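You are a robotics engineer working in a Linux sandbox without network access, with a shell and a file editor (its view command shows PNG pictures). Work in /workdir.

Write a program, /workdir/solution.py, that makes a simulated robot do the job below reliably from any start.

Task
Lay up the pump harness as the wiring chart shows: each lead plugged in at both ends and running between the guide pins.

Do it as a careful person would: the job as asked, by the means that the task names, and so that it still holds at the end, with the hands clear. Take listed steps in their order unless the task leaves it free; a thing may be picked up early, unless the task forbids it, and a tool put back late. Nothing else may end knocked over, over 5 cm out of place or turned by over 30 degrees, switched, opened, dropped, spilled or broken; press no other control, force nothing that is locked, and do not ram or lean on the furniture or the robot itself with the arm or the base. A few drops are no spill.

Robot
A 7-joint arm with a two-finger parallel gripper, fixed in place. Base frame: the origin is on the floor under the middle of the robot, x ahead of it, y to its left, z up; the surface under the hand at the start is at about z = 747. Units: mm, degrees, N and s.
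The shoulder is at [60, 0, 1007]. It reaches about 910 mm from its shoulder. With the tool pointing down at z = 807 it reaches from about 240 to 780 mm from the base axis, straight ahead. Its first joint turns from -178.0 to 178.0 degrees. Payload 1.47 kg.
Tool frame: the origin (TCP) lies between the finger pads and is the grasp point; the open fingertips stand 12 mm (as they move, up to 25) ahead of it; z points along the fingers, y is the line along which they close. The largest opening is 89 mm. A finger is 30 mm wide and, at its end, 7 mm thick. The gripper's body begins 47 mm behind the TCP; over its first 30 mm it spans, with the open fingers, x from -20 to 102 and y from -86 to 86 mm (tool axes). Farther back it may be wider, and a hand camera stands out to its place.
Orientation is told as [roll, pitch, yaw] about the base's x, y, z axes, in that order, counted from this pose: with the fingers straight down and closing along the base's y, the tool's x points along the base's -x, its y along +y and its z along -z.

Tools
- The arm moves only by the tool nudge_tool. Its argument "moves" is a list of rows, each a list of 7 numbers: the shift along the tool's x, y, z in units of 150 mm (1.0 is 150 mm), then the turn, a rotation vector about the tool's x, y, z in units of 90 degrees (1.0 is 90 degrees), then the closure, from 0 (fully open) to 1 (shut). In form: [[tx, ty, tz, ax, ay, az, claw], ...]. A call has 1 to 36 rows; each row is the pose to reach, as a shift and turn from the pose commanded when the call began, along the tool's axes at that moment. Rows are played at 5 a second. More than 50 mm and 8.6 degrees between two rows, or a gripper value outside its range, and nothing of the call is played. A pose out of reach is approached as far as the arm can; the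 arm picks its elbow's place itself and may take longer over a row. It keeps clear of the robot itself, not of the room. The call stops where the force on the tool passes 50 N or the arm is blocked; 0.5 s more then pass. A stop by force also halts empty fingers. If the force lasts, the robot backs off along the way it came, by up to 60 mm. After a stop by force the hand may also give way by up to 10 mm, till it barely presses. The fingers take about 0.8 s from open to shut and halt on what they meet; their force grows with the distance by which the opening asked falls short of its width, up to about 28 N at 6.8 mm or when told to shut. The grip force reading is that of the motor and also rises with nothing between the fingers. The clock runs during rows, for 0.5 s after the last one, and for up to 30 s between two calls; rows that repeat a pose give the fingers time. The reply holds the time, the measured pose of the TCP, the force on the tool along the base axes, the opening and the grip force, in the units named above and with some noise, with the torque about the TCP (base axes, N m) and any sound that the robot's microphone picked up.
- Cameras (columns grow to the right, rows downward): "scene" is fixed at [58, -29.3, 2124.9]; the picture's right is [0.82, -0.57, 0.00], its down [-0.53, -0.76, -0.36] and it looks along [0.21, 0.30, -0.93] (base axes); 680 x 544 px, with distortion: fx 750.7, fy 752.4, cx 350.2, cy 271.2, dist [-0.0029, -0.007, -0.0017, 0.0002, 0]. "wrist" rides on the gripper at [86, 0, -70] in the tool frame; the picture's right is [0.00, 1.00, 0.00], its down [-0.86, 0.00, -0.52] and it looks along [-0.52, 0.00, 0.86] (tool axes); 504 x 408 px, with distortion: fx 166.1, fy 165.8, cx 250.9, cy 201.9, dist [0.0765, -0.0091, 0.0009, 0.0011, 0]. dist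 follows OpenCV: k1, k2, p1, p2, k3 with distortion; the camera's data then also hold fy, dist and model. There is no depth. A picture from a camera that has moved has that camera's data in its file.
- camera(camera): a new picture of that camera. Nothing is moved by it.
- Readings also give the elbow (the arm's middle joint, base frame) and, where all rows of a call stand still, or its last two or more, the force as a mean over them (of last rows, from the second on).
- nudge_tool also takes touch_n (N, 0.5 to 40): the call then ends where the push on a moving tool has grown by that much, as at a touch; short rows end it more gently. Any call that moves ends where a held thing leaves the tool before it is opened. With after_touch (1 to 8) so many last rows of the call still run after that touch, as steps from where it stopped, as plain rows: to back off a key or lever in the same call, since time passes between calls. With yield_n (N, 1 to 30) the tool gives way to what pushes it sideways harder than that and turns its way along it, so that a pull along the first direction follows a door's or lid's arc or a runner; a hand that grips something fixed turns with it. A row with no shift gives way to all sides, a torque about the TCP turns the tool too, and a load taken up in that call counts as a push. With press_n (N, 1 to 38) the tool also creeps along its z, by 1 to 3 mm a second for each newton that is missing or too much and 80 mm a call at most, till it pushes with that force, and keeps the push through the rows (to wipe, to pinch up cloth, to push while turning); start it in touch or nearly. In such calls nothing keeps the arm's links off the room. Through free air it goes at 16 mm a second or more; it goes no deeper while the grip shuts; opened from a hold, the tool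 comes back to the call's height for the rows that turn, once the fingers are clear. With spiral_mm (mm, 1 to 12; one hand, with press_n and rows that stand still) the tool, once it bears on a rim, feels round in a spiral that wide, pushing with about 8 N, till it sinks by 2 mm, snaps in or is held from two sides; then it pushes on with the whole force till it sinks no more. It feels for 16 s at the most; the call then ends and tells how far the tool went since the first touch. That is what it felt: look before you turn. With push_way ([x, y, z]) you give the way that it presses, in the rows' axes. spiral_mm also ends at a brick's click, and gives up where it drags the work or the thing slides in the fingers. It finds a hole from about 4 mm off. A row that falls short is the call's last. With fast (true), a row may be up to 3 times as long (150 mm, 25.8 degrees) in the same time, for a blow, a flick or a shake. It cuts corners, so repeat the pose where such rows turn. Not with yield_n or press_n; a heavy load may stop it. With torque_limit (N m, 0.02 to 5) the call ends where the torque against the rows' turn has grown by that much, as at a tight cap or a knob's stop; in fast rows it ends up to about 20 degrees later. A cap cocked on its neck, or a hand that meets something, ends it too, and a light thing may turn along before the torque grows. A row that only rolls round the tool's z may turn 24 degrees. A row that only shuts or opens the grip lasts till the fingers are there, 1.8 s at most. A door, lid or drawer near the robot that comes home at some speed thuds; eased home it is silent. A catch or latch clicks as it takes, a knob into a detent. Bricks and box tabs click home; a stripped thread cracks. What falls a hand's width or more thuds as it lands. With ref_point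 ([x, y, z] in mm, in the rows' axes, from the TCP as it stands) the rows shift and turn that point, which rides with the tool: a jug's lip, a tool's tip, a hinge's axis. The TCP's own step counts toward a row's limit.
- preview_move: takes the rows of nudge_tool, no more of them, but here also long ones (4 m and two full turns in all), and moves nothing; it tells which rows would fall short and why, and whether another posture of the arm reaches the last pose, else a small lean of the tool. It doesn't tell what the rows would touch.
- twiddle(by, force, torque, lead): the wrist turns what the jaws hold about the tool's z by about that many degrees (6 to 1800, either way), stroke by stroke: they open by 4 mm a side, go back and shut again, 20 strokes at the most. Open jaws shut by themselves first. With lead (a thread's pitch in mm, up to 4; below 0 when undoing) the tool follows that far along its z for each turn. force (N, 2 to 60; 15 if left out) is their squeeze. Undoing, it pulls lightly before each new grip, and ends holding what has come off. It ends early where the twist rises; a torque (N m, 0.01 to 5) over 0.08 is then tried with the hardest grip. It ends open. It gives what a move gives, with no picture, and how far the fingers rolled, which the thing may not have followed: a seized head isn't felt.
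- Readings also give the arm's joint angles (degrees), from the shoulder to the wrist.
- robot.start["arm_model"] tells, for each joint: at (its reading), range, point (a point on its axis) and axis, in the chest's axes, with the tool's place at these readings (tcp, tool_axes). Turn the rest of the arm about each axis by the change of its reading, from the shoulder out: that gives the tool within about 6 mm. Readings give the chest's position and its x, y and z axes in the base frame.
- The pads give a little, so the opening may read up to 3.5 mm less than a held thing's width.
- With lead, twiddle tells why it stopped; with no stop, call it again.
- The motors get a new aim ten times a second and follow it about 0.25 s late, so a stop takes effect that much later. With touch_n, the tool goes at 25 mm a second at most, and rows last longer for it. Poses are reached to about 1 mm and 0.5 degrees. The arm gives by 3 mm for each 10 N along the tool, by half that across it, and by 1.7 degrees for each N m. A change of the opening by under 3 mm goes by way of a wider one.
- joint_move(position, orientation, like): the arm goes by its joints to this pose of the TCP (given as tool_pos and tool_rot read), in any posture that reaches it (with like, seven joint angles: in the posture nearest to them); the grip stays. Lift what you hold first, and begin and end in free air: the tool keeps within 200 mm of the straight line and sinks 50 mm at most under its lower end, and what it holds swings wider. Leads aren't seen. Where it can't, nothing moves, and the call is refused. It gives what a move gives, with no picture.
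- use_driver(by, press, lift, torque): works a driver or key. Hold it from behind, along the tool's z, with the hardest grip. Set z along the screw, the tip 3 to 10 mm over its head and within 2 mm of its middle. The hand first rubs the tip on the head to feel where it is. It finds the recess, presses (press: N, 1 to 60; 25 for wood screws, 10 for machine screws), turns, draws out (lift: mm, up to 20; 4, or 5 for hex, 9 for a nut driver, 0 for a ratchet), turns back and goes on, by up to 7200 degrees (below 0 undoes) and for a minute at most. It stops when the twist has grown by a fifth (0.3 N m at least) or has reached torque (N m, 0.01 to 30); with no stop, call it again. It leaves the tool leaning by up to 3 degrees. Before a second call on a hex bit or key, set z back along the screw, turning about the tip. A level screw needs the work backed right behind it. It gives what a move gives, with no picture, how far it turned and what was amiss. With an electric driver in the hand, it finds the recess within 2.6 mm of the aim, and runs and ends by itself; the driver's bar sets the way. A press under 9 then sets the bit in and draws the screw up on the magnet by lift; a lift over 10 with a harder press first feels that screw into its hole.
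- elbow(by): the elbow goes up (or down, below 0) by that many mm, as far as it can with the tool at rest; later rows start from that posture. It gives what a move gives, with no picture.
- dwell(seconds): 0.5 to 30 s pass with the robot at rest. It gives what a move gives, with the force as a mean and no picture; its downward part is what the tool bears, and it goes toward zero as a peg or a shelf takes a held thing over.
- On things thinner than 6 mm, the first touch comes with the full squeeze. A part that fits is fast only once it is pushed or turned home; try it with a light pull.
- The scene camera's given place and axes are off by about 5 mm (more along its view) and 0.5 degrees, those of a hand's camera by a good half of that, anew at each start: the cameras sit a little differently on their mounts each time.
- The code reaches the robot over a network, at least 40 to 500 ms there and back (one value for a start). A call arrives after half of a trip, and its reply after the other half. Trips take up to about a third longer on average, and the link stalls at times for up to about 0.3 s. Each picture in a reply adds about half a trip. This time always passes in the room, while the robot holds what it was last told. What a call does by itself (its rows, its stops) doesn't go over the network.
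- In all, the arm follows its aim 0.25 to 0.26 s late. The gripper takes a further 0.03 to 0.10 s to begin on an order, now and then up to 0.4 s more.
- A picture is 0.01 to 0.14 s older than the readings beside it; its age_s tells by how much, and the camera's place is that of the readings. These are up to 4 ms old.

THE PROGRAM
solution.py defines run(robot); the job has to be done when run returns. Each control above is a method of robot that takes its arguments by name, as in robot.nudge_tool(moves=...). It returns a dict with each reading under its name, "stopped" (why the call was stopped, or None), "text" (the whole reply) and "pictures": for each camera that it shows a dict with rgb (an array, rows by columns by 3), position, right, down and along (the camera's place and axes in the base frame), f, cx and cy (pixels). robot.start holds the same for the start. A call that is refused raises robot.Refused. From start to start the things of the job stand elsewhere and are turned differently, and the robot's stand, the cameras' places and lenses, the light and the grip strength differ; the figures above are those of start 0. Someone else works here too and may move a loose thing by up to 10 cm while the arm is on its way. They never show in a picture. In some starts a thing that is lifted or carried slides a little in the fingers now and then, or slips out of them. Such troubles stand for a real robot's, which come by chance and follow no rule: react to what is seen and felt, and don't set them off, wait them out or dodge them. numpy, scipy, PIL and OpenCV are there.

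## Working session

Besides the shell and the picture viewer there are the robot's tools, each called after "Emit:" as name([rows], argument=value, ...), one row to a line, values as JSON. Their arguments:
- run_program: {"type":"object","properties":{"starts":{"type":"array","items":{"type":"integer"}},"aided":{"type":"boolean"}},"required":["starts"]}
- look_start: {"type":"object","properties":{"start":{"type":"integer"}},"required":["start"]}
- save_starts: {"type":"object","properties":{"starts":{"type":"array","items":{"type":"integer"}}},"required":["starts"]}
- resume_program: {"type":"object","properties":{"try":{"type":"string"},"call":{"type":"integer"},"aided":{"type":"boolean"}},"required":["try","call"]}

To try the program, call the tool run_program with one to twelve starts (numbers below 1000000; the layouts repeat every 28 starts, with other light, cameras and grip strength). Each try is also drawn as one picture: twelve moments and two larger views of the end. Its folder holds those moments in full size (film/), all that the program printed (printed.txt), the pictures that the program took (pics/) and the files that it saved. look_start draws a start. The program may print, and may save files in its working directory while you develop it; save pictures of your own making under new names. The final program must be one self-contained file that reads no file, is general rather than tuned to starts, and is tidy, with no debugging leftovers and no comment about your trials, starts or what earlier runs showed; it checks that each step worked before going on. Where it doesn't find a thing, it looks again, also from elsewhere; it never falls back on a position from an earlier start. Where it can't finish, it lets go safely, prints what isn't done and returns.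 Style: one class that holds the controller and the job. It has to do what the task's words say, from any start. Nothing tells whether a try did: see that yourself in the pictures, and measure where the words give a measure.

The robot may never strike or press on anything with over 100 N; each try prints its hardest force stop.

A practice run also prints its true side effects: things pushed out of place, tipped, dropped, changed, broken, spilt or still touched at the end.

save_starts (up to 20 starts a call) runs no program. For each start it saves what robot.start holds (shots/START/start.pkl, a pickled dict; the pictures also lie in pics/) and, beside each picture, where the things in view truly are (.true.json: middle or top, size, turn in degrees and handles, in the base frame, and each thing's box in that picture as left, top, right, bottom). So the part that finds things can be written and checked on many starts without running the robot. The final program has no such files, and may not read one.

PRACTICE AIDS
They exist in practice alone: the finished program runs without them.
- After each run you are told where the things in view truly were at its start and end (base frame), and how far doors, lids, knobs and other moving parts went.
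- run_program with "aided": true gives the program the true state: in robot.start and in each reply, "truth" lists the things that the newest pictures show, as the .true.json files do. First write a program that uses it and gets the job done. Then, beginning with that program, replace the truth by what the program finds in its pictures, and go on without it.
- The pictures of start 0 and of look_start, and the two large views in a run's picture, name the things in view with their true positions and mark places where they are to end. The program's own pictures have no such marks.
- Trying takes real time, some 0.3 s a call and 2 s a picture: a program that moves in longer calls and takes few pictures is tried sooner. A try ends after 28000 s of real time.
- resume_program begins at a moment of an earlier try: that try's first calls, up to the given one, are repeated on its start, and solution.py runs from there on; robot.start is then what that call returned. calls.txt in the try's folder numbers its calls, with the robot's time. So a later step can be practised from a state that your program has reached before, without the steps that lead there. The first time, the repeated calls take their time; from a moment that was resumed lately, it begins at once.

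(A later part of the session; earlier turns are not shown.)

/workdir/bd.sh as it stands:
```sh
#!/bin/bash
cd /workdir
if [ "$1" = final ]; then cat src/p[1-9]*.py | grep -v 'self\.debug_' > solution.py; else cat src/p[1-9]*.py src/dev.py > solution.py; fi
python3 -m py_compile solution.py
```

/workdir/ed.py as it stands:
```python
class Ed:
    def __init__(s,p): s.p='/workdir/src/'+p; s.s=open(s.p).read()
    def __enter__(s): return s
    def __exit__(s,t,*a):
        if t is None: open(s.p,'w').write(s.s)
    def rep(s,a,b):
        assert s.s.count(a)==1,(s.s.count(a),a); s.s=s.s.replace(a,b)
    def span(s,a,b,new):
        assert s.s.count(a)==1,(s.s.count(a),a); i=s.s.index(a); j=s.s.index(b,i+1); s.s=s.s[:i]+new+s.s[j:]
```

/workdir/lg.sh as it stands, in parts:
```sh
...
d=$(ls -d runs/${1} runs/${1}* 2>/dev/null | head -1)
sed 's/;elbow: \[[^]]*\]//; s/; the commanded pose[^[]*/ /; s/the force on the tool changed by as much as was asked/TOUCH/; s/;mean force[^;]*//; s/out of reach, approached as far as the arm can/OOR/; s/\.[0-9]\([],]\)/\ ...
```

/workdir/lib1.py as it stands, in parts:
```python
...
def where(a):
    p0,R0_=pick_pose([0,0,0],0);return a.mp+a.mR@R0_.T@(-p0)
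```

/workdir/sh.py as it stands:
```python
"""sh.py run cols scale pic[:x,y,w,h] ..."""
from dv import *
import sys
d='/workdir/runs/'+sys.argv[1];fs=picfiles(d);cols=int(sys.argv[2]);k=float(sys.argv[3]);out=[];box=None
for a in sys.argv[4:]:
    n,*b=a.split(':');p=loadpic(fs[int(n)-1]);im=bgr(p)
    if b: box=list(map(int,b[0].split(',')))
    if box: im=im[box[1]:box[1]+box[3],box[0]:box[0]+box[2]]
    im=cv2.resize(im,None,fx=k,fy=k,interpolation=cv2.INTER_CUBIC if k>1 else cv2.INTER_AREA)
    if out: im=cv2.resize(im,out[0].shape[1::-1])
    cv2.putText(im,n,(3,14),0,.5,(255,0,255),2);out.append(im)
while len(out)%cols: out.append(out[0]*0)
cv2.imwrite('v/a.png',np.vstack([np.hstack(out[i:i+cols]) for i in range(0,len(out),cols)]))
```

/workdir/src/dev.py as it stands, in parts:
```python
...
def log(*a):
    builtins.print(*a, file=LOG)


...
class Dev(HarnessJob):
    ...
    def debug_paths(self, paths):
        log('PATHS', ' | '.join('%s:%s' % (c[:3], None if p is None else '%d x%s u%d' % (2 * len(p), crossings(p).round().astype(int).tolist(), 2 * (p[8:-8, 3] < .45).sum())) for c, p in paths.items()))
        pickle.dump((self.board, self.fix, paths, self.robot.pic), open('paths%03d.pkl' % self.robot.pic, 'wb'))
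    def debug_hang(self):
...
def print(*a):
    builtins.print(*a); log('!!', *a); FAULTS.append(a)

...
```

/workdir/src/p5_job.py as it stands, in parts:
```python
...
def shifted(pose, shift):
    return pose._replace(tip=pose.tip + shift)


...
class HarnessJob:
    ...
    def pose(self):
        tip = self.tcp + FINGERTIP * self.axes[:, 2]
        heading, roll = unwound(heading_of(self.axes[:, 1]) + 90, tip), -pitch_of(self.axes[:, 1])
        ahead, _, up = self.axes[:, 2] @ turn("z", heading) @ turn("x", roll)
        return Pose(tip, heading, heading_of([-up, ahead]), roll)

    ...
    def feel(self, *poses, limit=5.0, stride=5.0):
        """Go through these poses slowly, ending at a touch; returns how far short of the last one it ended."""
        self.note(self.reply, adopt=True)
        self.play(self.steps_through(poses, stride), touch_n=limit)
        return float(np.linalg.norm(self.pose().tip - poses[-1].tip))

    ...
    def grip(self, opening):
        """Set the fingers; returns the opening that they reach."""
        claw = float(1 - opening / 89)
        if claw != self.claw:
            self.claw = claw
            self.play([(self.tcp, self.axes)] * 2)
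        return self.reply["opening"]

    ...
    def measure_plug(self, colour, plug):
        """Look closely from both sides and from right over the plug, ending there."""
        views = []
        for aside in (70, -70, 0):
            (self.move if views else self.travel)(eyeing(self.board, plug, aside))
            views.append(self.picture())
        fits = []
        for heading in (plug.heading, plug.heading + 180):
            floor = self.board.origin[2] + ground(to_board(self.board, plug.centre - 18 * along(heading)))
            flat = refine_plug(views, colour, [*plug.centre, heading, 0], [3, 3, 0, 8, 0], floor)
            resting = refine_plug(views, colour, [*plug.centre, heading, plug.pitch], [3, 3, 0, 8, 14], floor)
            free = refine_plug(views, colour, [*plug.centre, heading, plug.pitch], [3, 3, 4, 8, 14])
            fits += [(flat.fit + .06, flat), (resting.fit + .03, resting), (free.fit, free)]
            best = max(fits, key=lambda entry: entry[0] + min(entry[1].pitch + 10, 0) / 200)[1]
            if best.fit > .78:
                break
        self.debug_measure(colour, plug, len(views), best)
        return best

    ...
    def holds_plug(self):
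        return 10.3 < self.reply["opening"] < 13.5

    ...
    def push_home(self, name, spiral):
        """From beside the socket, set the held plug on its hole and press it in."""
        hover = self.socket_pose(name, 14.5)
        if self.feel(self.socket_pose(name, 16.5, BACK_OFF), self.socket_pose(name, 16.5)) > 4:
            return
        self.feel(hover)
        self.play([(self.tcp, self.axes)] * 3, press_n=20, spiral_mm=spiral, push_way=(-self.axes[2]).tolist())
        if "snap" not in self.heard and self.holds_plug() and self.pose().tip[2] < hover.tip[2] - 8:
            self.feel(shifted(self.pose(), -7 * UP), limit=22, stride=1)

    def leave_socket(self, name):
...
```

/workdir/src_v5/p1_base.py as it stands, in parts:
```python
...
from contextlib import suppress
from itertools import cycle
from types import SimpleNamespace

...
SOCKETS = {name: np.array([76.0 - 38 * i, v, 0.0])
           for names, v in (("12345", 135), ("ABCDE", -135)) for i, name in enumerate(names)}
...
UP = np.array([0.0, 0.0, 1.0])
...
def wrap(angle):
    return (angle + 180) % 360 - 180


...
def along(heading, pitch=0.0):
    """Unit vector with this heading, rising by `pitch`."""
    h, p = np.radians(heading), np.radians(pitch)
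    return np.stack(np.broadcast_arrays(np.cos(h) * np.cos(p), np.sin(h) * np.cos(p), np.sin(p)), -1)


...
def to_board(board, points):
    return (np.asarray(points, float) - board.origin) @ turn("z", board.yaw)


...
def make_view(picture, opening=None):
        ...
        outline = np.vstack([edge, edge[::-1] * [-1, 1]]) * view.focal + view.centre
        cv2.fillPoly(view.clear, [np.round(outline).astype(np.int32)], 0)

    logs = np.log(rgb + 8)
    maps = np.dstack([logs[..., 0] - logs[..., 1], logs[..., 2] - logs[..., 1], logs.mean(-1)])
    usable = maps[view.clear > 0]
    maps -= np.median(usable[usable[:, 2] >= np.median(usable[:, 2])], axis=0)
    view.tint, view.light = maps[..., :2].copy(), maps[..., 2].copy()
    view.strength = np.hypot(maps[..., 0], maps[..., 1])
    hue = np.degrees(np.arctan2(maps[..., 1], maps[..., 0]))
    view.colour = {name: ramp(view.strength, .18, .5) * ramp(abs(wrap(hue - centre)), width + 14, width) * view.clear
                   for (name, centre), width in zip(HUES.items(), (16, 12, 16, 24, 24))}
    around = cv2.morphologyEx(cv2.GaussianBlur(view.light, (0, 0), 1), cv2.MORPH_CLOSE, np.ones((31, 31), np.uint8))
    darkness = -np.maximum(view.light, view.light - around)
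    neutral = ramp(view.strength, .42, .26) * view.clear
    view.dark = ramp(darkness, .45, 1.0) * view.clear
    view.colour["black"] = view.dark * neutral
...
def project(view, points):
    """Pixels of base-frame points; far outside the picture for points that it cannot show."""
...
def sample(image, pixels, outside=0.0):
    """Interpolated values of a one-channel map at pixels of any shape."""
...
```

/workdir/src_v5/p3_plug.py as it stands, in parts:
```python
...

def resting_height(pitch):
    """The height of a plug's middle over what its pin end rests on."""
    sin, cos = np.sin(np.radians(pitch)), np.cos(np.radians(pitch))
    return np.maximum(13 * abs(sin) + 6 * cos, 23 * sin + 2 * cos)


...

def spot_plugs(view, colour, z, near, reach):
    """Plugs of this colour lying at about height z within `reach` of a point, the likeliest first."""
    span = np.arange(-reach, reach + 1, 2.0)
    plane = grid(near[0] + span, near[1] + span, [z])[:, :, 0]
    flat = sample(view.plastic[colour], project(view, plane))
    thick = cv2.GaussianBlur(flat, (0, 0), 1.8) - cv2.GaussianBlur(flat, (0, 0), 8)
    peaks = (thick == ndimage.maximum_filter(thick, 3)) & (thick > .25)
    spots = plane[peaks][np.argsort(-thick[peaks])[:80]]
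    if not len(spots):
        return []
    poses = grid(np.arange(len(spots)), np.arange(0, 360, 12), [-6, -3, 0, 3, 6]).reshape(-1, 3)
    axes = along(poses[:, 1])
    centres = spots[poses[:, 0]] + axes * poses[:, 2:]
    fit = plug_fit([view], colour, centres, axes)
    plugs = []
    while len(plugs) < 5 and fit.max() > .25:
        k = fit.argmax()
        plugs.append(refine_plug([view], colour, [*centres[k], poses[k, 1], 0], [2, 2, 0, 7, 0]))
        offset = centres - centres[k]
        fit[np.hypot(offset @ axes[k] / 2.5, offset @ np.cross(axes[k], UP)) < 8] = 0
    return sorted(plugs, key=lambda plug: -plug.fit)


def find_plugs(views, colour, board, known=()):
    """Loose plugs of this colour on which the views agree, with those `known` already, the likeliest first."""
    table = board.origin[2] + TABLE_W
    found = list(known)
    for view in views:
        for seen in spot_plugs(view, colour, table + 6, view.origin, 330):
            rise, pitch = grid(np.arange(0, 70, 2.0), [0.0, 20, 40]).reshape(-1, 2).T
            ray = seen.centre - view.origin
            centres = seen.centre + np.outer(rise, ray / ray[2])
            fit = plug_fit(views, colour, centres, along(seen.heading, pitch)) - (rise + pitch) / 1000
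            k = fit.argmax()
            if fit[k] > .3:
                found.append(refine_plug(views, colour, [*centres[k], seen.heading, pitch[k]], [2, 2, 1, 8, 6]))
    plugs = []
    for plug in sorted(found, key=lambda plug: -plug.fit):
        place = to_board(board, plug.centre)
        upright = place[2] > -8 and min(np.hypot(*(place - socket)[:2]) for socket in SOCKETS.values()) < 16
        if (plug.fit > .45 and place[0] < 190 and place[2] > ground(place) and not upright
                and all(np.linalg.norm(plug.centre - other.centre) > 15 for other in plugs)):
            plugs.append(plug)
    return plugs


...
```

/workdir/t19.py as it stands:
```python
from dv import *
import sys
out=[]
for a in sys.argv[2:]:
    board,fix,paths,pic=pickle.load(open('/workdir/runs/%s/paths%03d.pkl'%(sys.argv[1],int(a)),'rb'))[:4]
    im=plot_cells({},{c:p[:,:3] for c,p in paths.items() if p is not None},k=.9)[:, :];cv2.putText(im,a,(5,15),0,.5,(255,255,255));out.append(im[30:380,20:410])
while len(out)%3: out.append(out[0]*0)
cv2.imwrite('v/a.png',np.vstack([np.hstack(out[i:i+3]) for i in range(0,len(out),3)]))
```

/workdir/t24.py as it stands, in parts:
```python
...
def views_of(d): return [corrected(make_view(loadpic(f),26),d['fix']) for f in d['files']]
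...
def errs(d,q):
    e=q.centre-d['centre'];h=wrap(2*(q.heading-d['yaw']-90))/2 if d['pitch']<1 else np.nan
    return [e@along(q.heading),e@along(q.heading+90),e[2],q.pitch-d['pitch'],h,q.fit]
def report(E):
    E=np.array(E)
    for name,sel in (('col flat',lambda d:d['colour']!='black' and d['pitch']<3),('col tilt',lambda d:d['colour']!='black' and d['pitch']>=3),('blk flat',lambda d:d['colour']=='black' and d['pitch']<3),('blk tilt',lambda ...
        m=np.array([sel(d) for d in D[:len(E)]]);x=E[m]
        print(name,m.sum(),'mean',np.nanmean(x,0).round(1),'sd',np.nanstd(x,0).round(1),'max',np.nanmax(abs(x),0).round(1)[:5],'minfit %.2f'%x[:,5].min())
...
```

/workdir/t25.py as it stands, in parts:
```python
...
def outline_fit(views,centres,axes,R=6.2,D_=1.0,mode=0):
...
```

View /workdir/v/a.png

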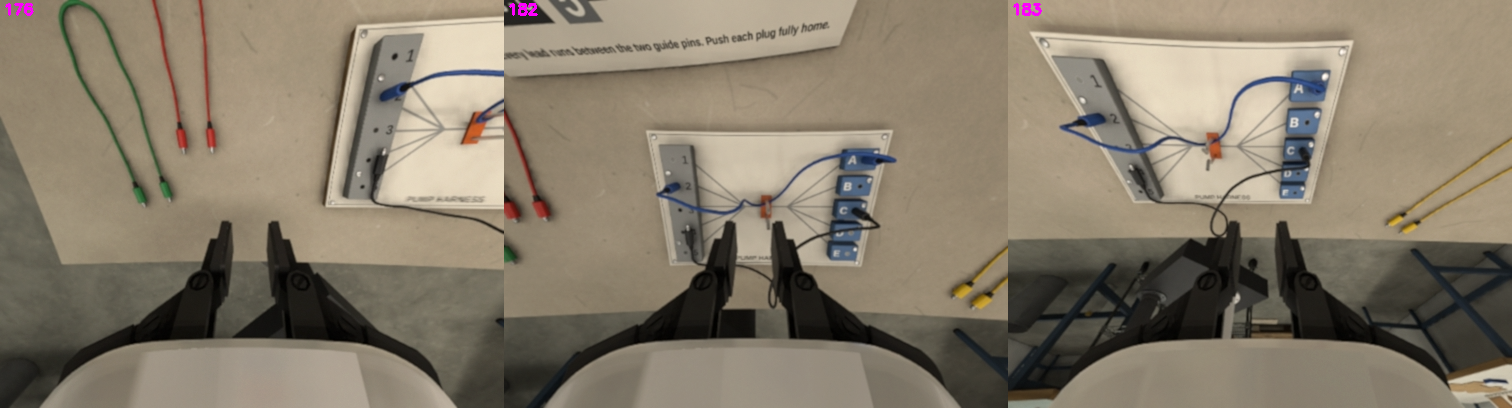

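```bash
cd /workdir && cat > /tmp/e.py <<'EOF'
from ed import Ed
with Ed('p1_base.py') as e:
    e.rep('from itertools import cycle\n', 'from functools import partial\nfrom itertools import cycle\n')
    e.rep('''    view.strength = np.hypot(''', '''    view.pale = np.exp(view.light - view.tint.sum(-1) / 3 + np.minimum(view.tint.min(-1), 0))
    view.strength = np.hypot(''')
with Ed('p3_plug.py') as e:
    e.span('def resting_height(', 'def spot_plugs(', '''def outline_fit(views, centres, axes):
    """How sharply the views darken across the outlines of plugs with these middles and axes."""
    flanks = [(s, radius, angle, 0) for angle in (0, 180)
              for s, radius in [*((s, 6.3) for s in np.linspace(-11, 11, 7)), (16, 3.4), (19, 3.0), (22, 2.6)]]
    rims = [(-13, 6.3, angle, -1) for angle in (40, 60, 120, 140)] + [(13, 6.3, angle, 1) for angle in (-30, -150)]
    station, radius, angle, facing = np.transpose(flanks + rims)[..., None]
    total, axes = 0, axes[:, None]
    for view in views:
        sight = (centres - view.origin)[:, None]
        side = np.cross(axes, sight)
        side /= np.linalg.norm(side, axis=-1, keepdims=True)
        far = np.cross(side, axes) * np.sign((axes * sight).sum(-1, keepdims=True))
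        radial = np.cos(np.radians(angle)) * side + np.sin(np.radians(angle)) * far
        points = centres[:, None] + station * axes + radius * radial
        outward = 1.4 * np.where(facing, facing * axes, radial)
        outside, inside = (sample(view.pale, project(view, points + step)) for step in (outward, -outward))
        total += (outside - inside).mean(1) / len(views)
    return total


def refine_plug(fit, start, spread):
    """The plug with the best `fit` near `start` = (x, y, z, heading, pitch), within about `spread`."""
    best, spread = np.array(start, float), np.array(spread, float)
    for batch in np.random.default_rng(0).normal(size=(9, 300, 5)):
        trials = best + batch * spread
        elite = trials[np.argsort(-fit(trials[:, :3], along(trials[:, 3], trials[:, 4])))[:25]]
        best, spread = elite.mean(0), .8 * elite.std(0) + .25 * spread
    return SimpleNamespace(centre=best[:3], heading=wrap(best[3]), pitch=best[4],
                           fit=float(fit(best[None, :3], along(best[3], best[4])[None])[0]))


def gauge_plug(views, colour, rough):
    """A plug's pose from close views: its colour tells which end is which, its outline gives the measures."""
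    plugs = []
    for heading in (rough.heading, rough.heading + 180):
        plug = refine_plug(partial(plug_fit, views, colour), [*rough.centre, heading, 8], [3, 3, 3, 8, 14])
        exact = refine_plug(partial(outline_fit, views), [*plug.centre, plug.heading, plug.pitch], [1.2, 1.2, 2, 4, 8])
        plugs.append((plug.fit + exact.fit + min(exact.pitch + 5, 0) / 200, exact))
        exact.fit = plug.fit
    return max(plugs, key=lambda entry: entry[0])[1]


''')
    e.rep('refine_plug([view], colour, [*centres[k]', 'refine_plug(partial(plug_fit, [view], colour), [*centres[k]')
    e.rep('''                found.append(refine_plug(views, colour, [*centres[k], seen.heading, pitch[k]], [2, 2, 1, 8, 6]))''', '''                start = [*centres[k], seen.heading, pitch[k]]
                found.append(refine_plug(partial(plug_fit, views, colour), start, [2, 2, 1, 8, 6]))''')
with Ed('p5_job.py') as e:
    e.span('''        fits = []
''', '''        self.debug_measure''', '''        best = gauge_plug(views, colour, plug)
''')
EOF
python3 /tmp/e.py && cat > t27.py <<'EOF'
from t24 import *
import warnings;warnings.simplefilter('ignore')
E=[]
for d in D:
    q=gauge_plug(views_of(d),d['colour'],d['plug']);e=errs(d,q);E.append(e)
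    if abs(e[0])>1.8 or abs(e[1])>1.4 or abs(e[2])>1.8 or abs(e[3])>4.5 or abs(wrap(q.heading-d['old'].heading))>8 or e[5]<.55: print(d['run'],d['pic'],d['colour'],np.round(e,1),'true p',d['pitch'],'dh',round(wrap(q.heading-d['old'].heading)),'old',np.round(errs(d,d['old']),1))
report(E)
EOF
time python3 t27.py
```

```text
023_start10 13 black [-0.9 -1.   0.4  3.6  1.4  0.4] true p 0 dh 1 old [-1.1 -1.2  0.1  0.   0.6  0.4]
023_start16 13 black [ 0.2 -0.7  0.2  7.1  4.2  0.8] true p 0 dh -10 old [-2.4 -2.5 -3.4 18.8 14.   0.8]
023_start16 16 black [0.  0.2 0.2 0.8 0.6 0.4] true p 0 dh 0 old [0.8 0.1 0.  0.  0.5 0.4]
023_start4 13 black [ 0.3  0.9  0.9  2.1 -0.5  0.4] true p 0 dh 2 old [-0.9  0.5 -0.4  0.  -2.9  0.4]
023_start44 20 black [-0.4 -0.  -0.9 14.3  5.5  0.7] true p 0 dh 6 old [ 0.3  0.2  0.1  0.  -0.1  0.4]
023_start47 13 black [-0.5 -1.6 -1.3  7.3  4.2  0.4] true p 0 dh -14 old [ 1.8  1.8  5.  24.  18.4  0.4]
024_start1 124 red [-0.3  0.6  1.9  0.2  nan  1. ] true p 1 dh 0 old [-1.2  0.4  0.3 -1.   nan  1. ]
024_start10 172 yellow [-1.1  0.4 -1.5  7.   nan  1. ] true p 2 dh 1 old [-1.6  0.6 -0.9 -2.   nan  1. ]
024_start16 135 green [  0.6   0.1  -0.6 -10.3 -29.    0.9] true p -3 dh -4 old [  0.1   0.4   0.7  -6.  -25.4   0.9]
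025_start47 158 yellow [-2.  -1.  -0.7  0.1  nan  1. ] true p 27 dh 0 old [-1.2 -0.9  0.6  2.   nan  1. ]
026_start46 154 yellow [-1.  -0.3 -0.5  6.1 -0.4  1. ] true p 0 dh -1 old [-1.4 -0.5 -0.1  0.   0.7  1. ]
026_start46 163 yellow [-2.  -0.7  0.5 -1.   nan  1. ] true p 7 dh 0 old [-1.7 -0.7  0.3  4.2  nan  1. ]
028_start31 225 yellow [-1.   0.8 -1.2  5.3  nan  1. ] true p 20 dh 0 old [-1.1  0.8  0.5  2.2  nan  1. ]
028_start35 223 yellow [-2.2  0.3  0.4  2.1  nan  1. ] true p 24 dh 1 old [-1.3  0.4  1.9  4.   nan  0.9]
028_start35 329 black [ 1.2  0.   1.1 -2.1  0.6  0.3] true p -2 dh 1 old [ 3.  -0.1  0.8  2.  -0.8  0.3]
col flat 74 mean [-0.1 -0.1  0.7  0.1 -0.5  1. ] sd [0.5 0.5 0.6 2.1 3.6 0. ] max [ 1.2  1.4  1.9 10.3 29. ] minfit 0.90
col tilt 82 mean [-0.4 -0.   0.5  0.8  nan  1. ] sd [0.7 0.5 0.6 1.2 nan 0. ] max [2.2 1.  1.7 5.3 nan] minfit 0.85
blk flat 33 mean [-0.2 -0.   0.6  0.7  0.4  0.7] sd [0.6 0.6 0.6 3.3 1.5 0.2] max [ 1.4  1.6  1.7 14.3  5.5] minfit 0.26
blk tilt 29 mean [-0.  -0.2  0.7  0.6  nan  0.8] sd [0.6 0.6 0.5 0.6 nan 0.1] max [1.4 1.1 1.6 1.9 nan] minfit 0.71
real	1m20.538s
user	1m16.335s
sys	0m2.799s
```

```bash
cd /workdir && python3 t19.py 028_start50 151 167 183 210 246 262 && cp v/a.png v/b.png; python3 sh.py 028_start50 3 2 256:130,60,250,220 257:130,60,250,220 258:130,60,250,220 259:130,60,250,220 260:130,60,250,220 261:130,60,250,220
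```

```text
(no output)
```

View /workdir/v/b.png

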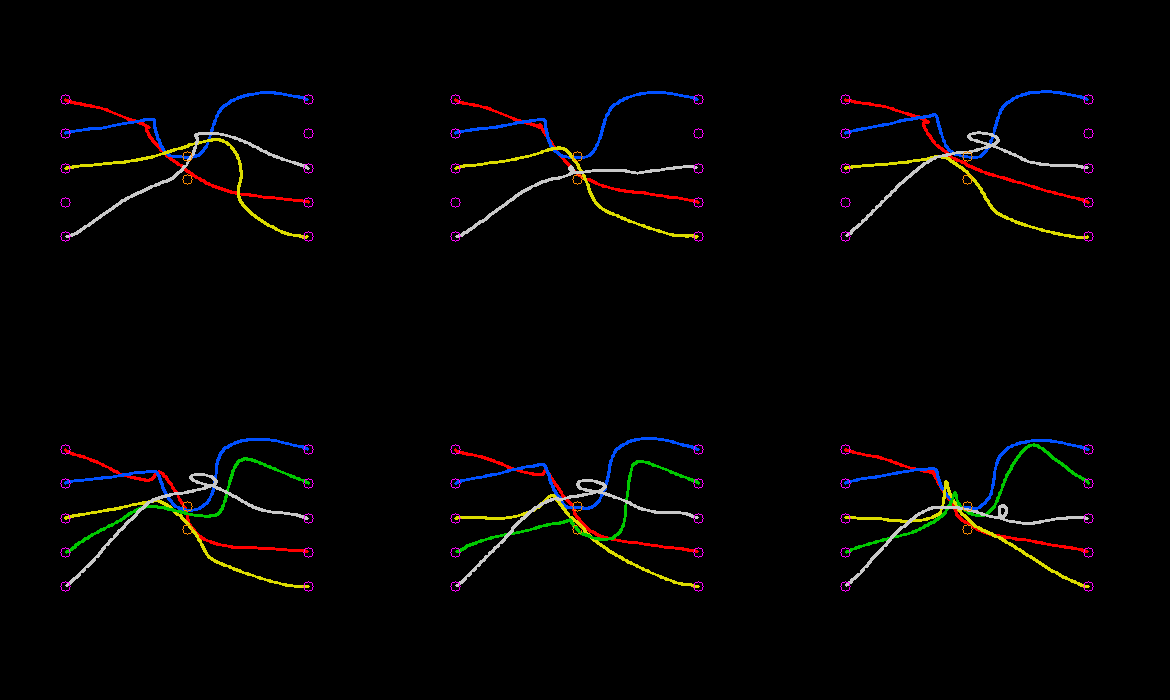

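View /workdir/v/a.png

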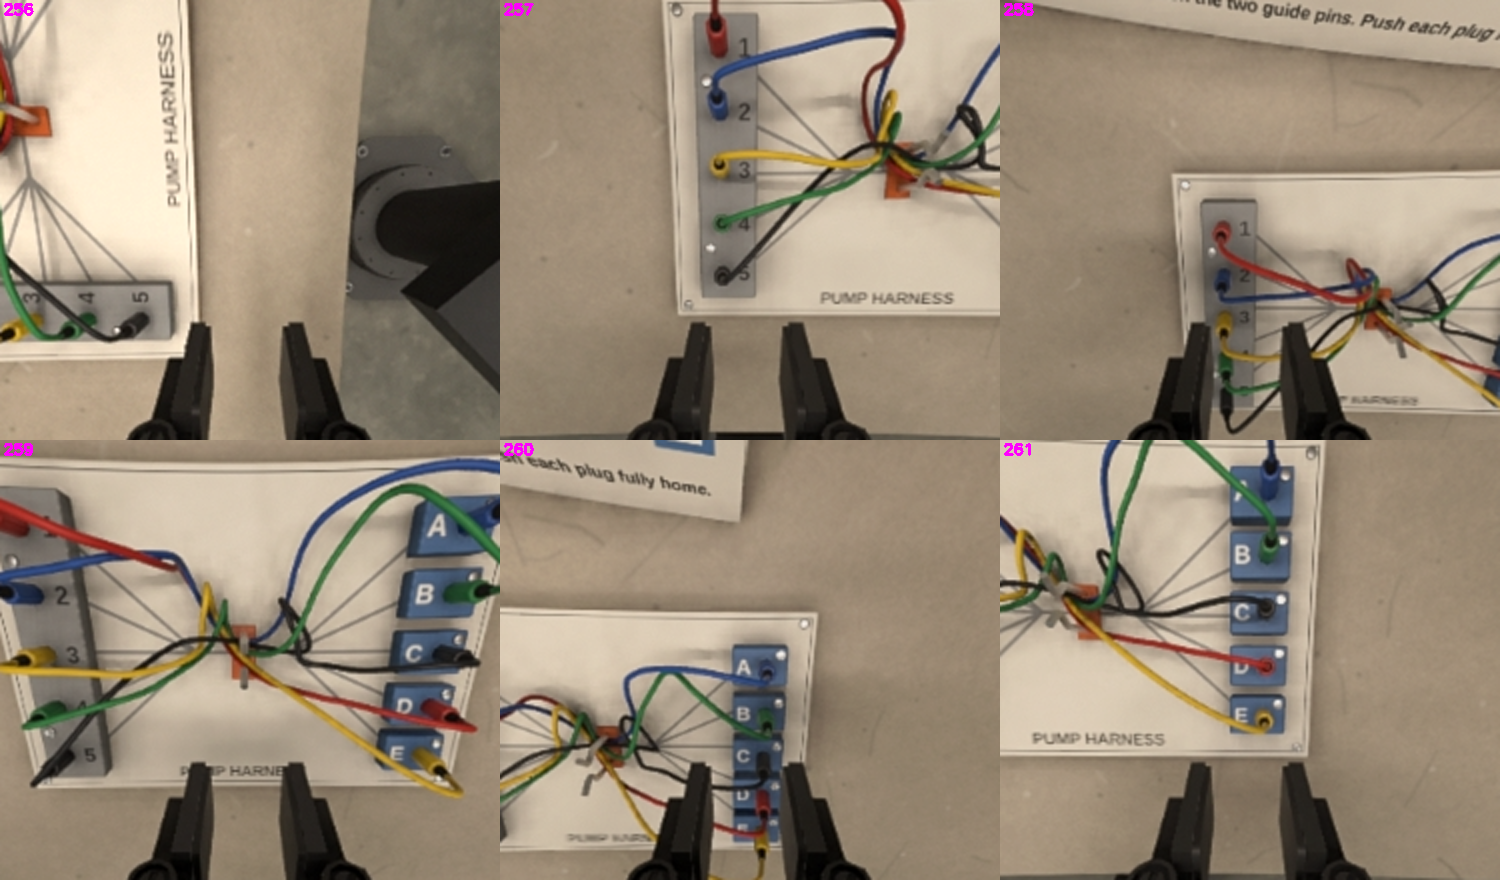

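```bash
cd /workdir && grep -h -E 'press_n' runs/028_start50/log.txt runs/028_start31/log.txt | sed 's/;elbow[^;]*//; s/ *\[[-0-9, ]*\]$//; s/.*P: /P/; s/the tool went since the first touch//; s/;mean force[^;]*//; s/stopped in row.*: //' | cut -c1-170
```

```text
P[392.6, 471.6, 792.1];F: [1.6, -0.2, -0.3];op: 12.1;: [0.3, 0.4, -6.2];heard: snap;it sank and bears again, or is held from two sides; the commanded pose is now the meas
P[633.7, 277.0, 790.7];F: [0.0, -0.7, 0.8];op: 11.6;: [0.6, -0.9, -6.9];heard: snap;it sank and bears again, or is held from two sides; the commanded pose is now the meas
P[559.9, 195.6, 792.3];F: [-0.7, -0.1, 1.1];op: 12.2;: [1.1, -0.7, -7.8];heard: snap;it sank and bears again, or is held from two sides; the commanded pose is now the mea
P[419.9, 497.7, 793.4];F: [-1.2, 0.1, 1.3];op: 11.9;: [-1.2, 1.4, -7.9];heard: snap;it sank and bears again, or is held from two sides; the commanded pose is now the meas
P[585.5, 219.9, 792.4];F: [-0.5, 0.1, 0.5];op: 12.1;: [1.2, -0.9, -7.9];heard: snap;it sank and bears again, or is held from two sides; the commanded pose is now the meas
P[316.2, 387.0, 792.7];F: [-0.6, -0.6, -0.2];op: 12.3;: [5.9, -5.5, -5.7];it sank and bears again, or is held from two sides; the commanded pose is now the measured one
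P[316.2, 387.5, 792.7];F: [-0.3, -0.5, 0.5];op: 12.3;: [5.3, -4.5, -5.7];it sank and bears again, or is held from two sides; the commanded pose is now the measured one
P[314.9, 388.3, 791.0];F: [0.7, -1.5, -0.5];op: 12.1;: [4.8, -3.3, -8.4];heard: snap;it sank and bears again, or is held from two sides; the commanded pose is now the mea
P[363.7, 446.7, 793.2];F: [-0.2, 0.0, 0.5];op: 11.8;: [-1.1, 1.5, -8.0];heard: snap;it sank and bears again, or is held from two sides; the commanded pose is now the meas
P[530.6, 172.2, 790.2];F: [0.4, 0.6, 0.8];op: 12.8;: [0.4, -0.8, -6.6];heard: snap;it sank and bears again, or is held from two sides; the commanded pose is now the measu
P[609.3, 248.3, 792.1];F: [0.4, -0.2, 0.2];op: 12.0;: [0.6, -1.0, -7.0];heard: snap;it sank and bears again, or is held from two sides; the commanded pose is now the meas
P[342.5, 415.0, 792.9];F: [-0.3, 1.0, 0.5];op: 12.2;: [0.0, 0.3, -8.4];heard: snap;it sank and bears again, or is held from two sides; the commanded pose is now the measu
P[391.4, 472.8, 792.9];F: [0.7, -0.1, 0.3];op: 11.8;: [-0.4, 1.0, -7.3];heard: snap;it sank and bears again, or is held from two sides; the commanded pose is now the meas
P[633.0, 276.9, 791.7];F: [-0.1, -0.3, 0.5];op: 11.9;: [0.7, -1.2, -7.0];heard: snap;it sank and bears again, or is held from two sides; the commanded pose is now the mea
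P[559.3, 195.6, 792.1];F: [-0.5, 0.1, 0.5];op: 12.2;: [0.8, -0.7, -7.3];heard: snap;it sank and bears again, or is held from two sides; the commanded pose is now the meas
P[419.5, 497.5, 793.6];F: [0.6, -0.4, 0.3];op: 12.0;: [-1.0, 0.6, -8.0];heard: snap;it sank and bears again, or is held from two sides; the commanded pose is now the meas
P[584.7, 222.3, 792.6];F: [0.5, -1.0, 1.0];op: 12.1;: [0.8, -0.7, -7.6];heard: snap;it sank and bears again, or is held from two sides; the commanded pose is now the meas
P[314.8, 388.2, 792.5];F: [0.2, 0.3, 0.4];op: 11.8;: [4.8, -4.0, -6.1];it sank and bears again, or is held from two sides; the commanded pose is now the measured one
P[314.6, 388.5, 792.0];F: [-0.1, -0.1, -3.6];op: 11.8;: [5.2, -3.9, -6.6];it sank and bears again, or is held from two sides; the commanded pose is now the measured one
P[314.9, 388.4, 791.1];F: [0.6, 0.0, 0.5];op: 11.7;: [5.5, -4.6, -5.2];it sank and bears again, or is held from two sides; the commanded pose is now the measured one
P[314.7, 388.6, 791.1];F: [0.6, 0.5, 3.4];op: 11.7;: [5.3, -3.3, -5.2];it sank and bears again, or is held from two sides; the commanded pose is now the measured one
P[314.7, 388.8, 790.9];F: [1.8, 0.1, 0.1];op: 12.0;: [4.8, -2.9, -7.7];heard: snap;it sank and bears again, or is held from two sides; the commanded pose is now the measu
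P[364.9, 445.3, 789.8];F: [1.0, -0.6, 2.6];op: 11.9;: [-0.1, 0.6, -7.2];heard: snap;it sank and bears again, or is held from two sides; the commanded pose is now the meas
P[530.9, 172.5, 789.1];F: [0.8, -0.1, 1.4];op: 11.9;: [0.7, 0.0, -6.6];heard: snap;it sank and bears again, or is held from two sides; the commanded pose is now the measu
P[610.3, 247.4, 791.4];F: [-1.5, 0.7, 4.5];op: 12.2;: [0.8, -0.4, -7.6];heard: snap;it sank and bears again, or is held from two sides; the commanded pose is now the meas
P[339.2, 417.4, 793.1];F: [-0.3, 0.7, 0.6];op: 12.4;: [-1.1, 1.4, -7.1];heard: snap;it sank and bears again, or is held from two sides; the commanded pose is now the meas
```

```bash
cd /workdir && cat > /tmp/e.py <<'EOF'
from ed import Ed
with Ed('p5_job.py') as e:
    e.rep('''        if "snap" not in self.heard and self.holds_plug() and self.pose().tip[2] < hover.tip[2] - 8:
            self.feel(shifted(self.pose(), -7 * UP), limit=22, stride=1)
''', '''        if "snap" in self.heard:        # a fresh grip lets a plug that went in askew stand straight for the last push
            self.grip(16)
            self.grip(0)
        if self.holds_plug() and self.pose().tip[2] < hover.tip[2] - 8:
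            self.feel(shifted(self.pose(), -7 * UP), limit=20, stride=1)
''')
with Ed('dev.py') as e:
    e.rep('''        pickle.dump((self.board, self.fix, paths''', '''        Z = {n: t['centre'][2] for n in SOCKETS for t in self.robot.truth if 'plug' in t['name'] and np.linalg.norm(to_board(self.board, t['centre']) - SOCKETS[n] - 12 * UP) < 9}
        log('SEAT', ' '.join('%s:%.1f' % (n, z - 785) for n, z in Z.items()))
        pickle.dump((self.board, self.fix, paths''')
EOF
python3 /tmp/e.py && ./bd.sh && timeout 300 python3 mock.py 024_start4 | tail -2
```

```text
ABORT
time 2401.900000000004
```

Emit:
run_program(starts=[35,30,33,36], aided=true)

```text
start 35: the program ran to its end; ended at 1387 s after 701 calls; force stops 0; side effects: none; picture: runs/029_start35/film.png
truly, at the start (base frame, mm): red harness lead middle [291.0, 698.0, 743.0]; red harness plug middle [185.0, 616.0, 746.0], turned -43.0 degrees; red harness plug middle [218.0, 586.0, 746.0], turned -43.0 degrees; blue harness lead middle [654.0, 189.0, 743.0]; blue harness plug middle [551.0, 101.0, 746.0], turned -33.0 degrees; blue harness plug middle [588.0, 77.0, 746.0], turned -33.0 degrees; yellow harness lead middle [750.0, -20.0, 743.0]; yellow harness plug middle [618.0, -35.0, 746.0], turned -74.0 degrees; yellow harness plug middle [629.0, -77.0, 746.0], turned -74.0 degrees; green harness lead middle [156.0, 708.0, 743.0]; green harness plug middle [67.0, 609.0, 746.0], turned -33.0 degrees; green harness plug middle [104.0, 585.0, 746.0], turned -33.0 degrees; black harness lead middle [317.0, 516.0, 743.0]; black harness plug middle [221.0, 424.0, 746.0], turned -36.0 degrees; black harness plug middle [256.0, 398.0, 746.0], turned -36.0 degrees
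truly, at the end (base frame, mm): red harness lead middle [492.0, 345.0, 822.0]; red harness plug middle [435.0, 485.0, 785.0], turned -173.0 degrees; red harness plug middle [546.0, 213.0, 785.0], turned 38.0 degrees; blue harness lead middle [513.0, 365.0, 809.0]; blue harness plug middle [409.0, 458.0, 785.0], turned -128.0 degrees; blue harness plug middle [627.0, 294.0, 785.0], turned 66.0 degrees; yellow harness lead middle [473.0, 314.0, 817.0]; yellow harness plug middle [382.0, 431.0, 785.0], turned -129.0 degrees; yellow harness plug middle [519.0, 187.0, 785.0], turned 59.0 degrees; green harness lead middle [490.0, 351.0, 820.0]; green harness plug middle [355.0, 404.0, 785.0], turned -82.0 degrees; green harness plug middle [600.0, 267.0, 785.0], turned 28.0 degrees; black harness lead middle [475.0, 335.0, 815.0]; black harness plug middle [328.0, 378.0, 785.0], turned -84.0 degrees; black harness plug middle [573.0, 240.0, 785.0], turned 33.0 degrees
5 of 5 leads are plugged in and run between the guide pins

start 30: the program ran to its end; ended at 1287 s after 735 calls; force stops 0; side effects: none; picture: runs/029_start30/film.png
truly, at the start (base frame, mm): red harness lead middle [440.0, 283.0, 743.0]; red harness plug middle [307.0, 295.0, 746.0], turned -86.0 degrees; red harness plug middle [310.0, 252.0, 746.0], turned -86.0 degrees; blue harness lead middle [465.0, -344.0, 743.0]; blue harness plug middle [346.0, -284.0, 746.0], turned -107.0 degrees; blue harness plug middle [333.0, -326.0, 746.0], turned -107.0 degrees; yellow harness lead middle [566.0, -499.0, 743.0]; yellow harness plug middle [457.0, -422.0, 746.0], turned -116.0 degrees; yellow harness plug middle [438.0, -461.0, 746.0], turned -116.0 degrees; green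 harness lead middle [518.0, 362.0, 743.0]; green harness plug middle [388.0, 394.0, 746.0], turned -94.0 degrees; green harness plug middle [385.0, 350.0, 746.0], turned -94.0 degrees; black harness lead middle [432.0, 164.0, 743.0]; black harness plug middle [311.0, 156.0, 746.0], turned -95.0 degrees; black harness plug middle [307.0, 112.0, 746.0], turned -95.0 degrees
truly, at the end (base frame, mm): red harness lead middle [486.0, -45.0, 820.0]; red harness plug middle [551.0, 85.0, 785.0], turned 140.0 degrees; red harness plug middle [437.0, -185.0, 785.0], turned -5.0 degrees; blue harness lead middle [525.0, -46.0, 807.0]; blue harness plug middle [513.0, 85.0, 785.0], turned -176.0 degrees; blue harness plug middle [551.0, -185.0, 785.0], turned 41.0 degrees; yellow harness lead middle [458.0, -58.0, 819.0]; yellow harness plug middle [475.0, 85.0, 785.0], turned -176.0 degrees; yellow harness plug middle [399.0, -185.0, 785.0], turned -18.0 degrees; green harness lead middle [489.0, -43.0, 823.0]; green harness plug middle [437.0, 85.0, 785.0], turned -129.0 degrees; green harness plug middle [513.0, -185.0, 785.0], turned -6.0 degrees; black harness lead middle [456.0, -55.0, 808.0]; black harness plug middle [399.0, 85.0, 785.0], turned 144.0 degrees; black harness plug middle [475.0, -185.0, 785.0], turned -4.0 degrees
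5 of 5 leads are plugged in and run between the guide pins

start 33: the program ran to its end; ended at 1427 s after 695 calls; force stops 0; side effects: none; picture: runs/029_start33/film.png
truly, at the start (base frame, mm): red harness lead middle [282.0, 645.0, 743.0]; red harness plug middle [167.0, 576.0, 746.0], turned -49.0 degrees; red harness plug middle [196.0, 543.0, 746.0], turned -49.0 degrees; blue harness lead middle [618.0, 231.0, 742.0]; blue harness plug middle [532.0, 128.0, 746.0], turned -26.0 degrees; blue harness plug middle [571.0, 109.0, 746.0], turned -26.0 degrees; yellow harness lead middle [649.0, 127.0, 743.0]; yellow harness plug middle [573.0, 17.0, 746.0], turned -25.0 degrees; yellow harness plug middle [613.0, -1.0, 746.0], turned -25.0 degrees; green harness lead middle [123.0, 675.0, 743.0]; green harness plug middle [13.0, 600.0, 746.0], turned -46.0 degrees; green harness plug middle [43.0, 568.0, 746.0], turned -46.0 degrees; black harness lead middle [249.0, 497.0, 743.0]; black harness plug middle [142.0, 422.0, 746.0], turned -53.0 degrees; black harness plug middle [169.0, 387.0, 746.0], turned -53.0 degrees
truly, at the end (base frame, mm): red harness lead middle [418.0, 356.0, 818.0]; red harness plug middle [365.0, 485.0, 785.0], turned -175.0 degrees; red harness plug middle [476.0, 213.0, 786.0], turned 41.0 degrees; blue harness lead middle [445.0, 370.0, 804.0]; blue harness plug middle [338.0, 459.0, 785.0], turned -129.0 degrees; blue harness plug middle [556.0, 294.0, 785.0], turned 72.0 degrees; yellow harness lead middle [396.0, 320.0, 820.0]; yellow harness plug middle [311.0, 432.0, 785.0], turned -131.0 degrees; yellow harness plug middle [448.0, 186.0, 785.0], turned 129.0 degrees; green harness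 lead middle [397.0, 346.0, 819.0]; green harness plug middle [284.0, 405.0, 785.0], turned -175.0 degrees; green harness plug middle [529.0, 267.0, 785.0], turned 41.0 degrees; black harness lead middle [379.0, 318.0, 814.0]; black harness plug middle [257.0, 378.0, 785.0], turned -175.0 degrees; black harness plug middle [502.0, 240.0, 785.0], turned 42.0 degrees
5 of 5 leads are plugged in and run between the guide pins

start 36: the program ran to its end; ended at 2401 s after 1214 calls; force stops 1, the hardest at 50 N; side effects: none; picture: runs/029_start36/film.png
truly, at the start (base frame, mm): red harness lead middle [534.0, 207.0, 743.0]; red harness plug middle [421.0, 279.0, 746.0], turned -113.0 degrees; red harness plug middle [404.0, 238.0, 746.0], turned -113.0 degrees; blue harness lead middle [516.0, -269.0, 743.0]; blue harness plug middle [383.0, -299.0, 746.0], turned -54.0 degrees; blue harness plug middle [408.0, -335.0, 746.0], turned -54.0 degrees; yellow harness lead middle [412.0, -393.0, 743.0]; yellow harness plug middle [308.0, -309.0, 746.0], turned -119.0 degrees; yellow harness plug middle [287.0, -348.0, 746.0], turned -119.0 degrees; green harness lead middle [417.0, 366.0, 743.0]; green harness plug middle [294.0, 312.0, 746.0], turned -56.0 degrees; green harness plug middle [319.0, 275.0, 746.0], turned -56.0 degrees; black harness lead middle [439.0, 152.0, 752.0]; black harness plug middle [334.0, 225.0, 746.0], turned -122.0 degrees; black harness plug middle [311.0, 188.0, 746.0], turned -122.0 degrees
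truly, at the end (base frame, mm): red harness lead middle [524.0, -49.0, 812.0]; red harness plug middle [551.0, 85.0, 785.0], turned 140.0 degrees; red harness plug middle [437.0, -184.0, 786.0], turned -7.0 degrees; blue harness lead middle [505.0, -49.0, 807.0]; blue harness plug middle [513.0, 85.0, 785.0], turned -175.0 degrees; blue harness plug middle [551.0, -185.0, 785.0], turned -3.0 degrees; yellow harness lead middle [475.0, -59.0, 795.0]; yellow harness plug middle [475.0, 85.0, 786.0], turned -173.0 degrees; yellow harness plug middle [399.0, -185.0, 786.0], turned -7.0 degrees; green harness lead middle [519.0, -33.0, 824.0]; green harness plug middle [437.0, 85.0, 785.0], turned -130.0 degrees; green harness plug middle [513.0, -184.0, 786.0], turned -5.0 degrees; black harness lead middle [466.0, -52.0, 793.0]; black harness plug middle [415.0, 84.0, 788.0], turned 108.0 degrees; black harness plug middle [475.0, -184.0, 786.0], turned -6.0 degrees; wiring chart middle [821.0, -77.0, 873.0], turned -88.0 degrees
the arm was stopped (stopped in row 2: the force on the tool passed its limit at 50 N (the readings are from after the stop); the commanded pose is now the measured one)
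ABORT
```

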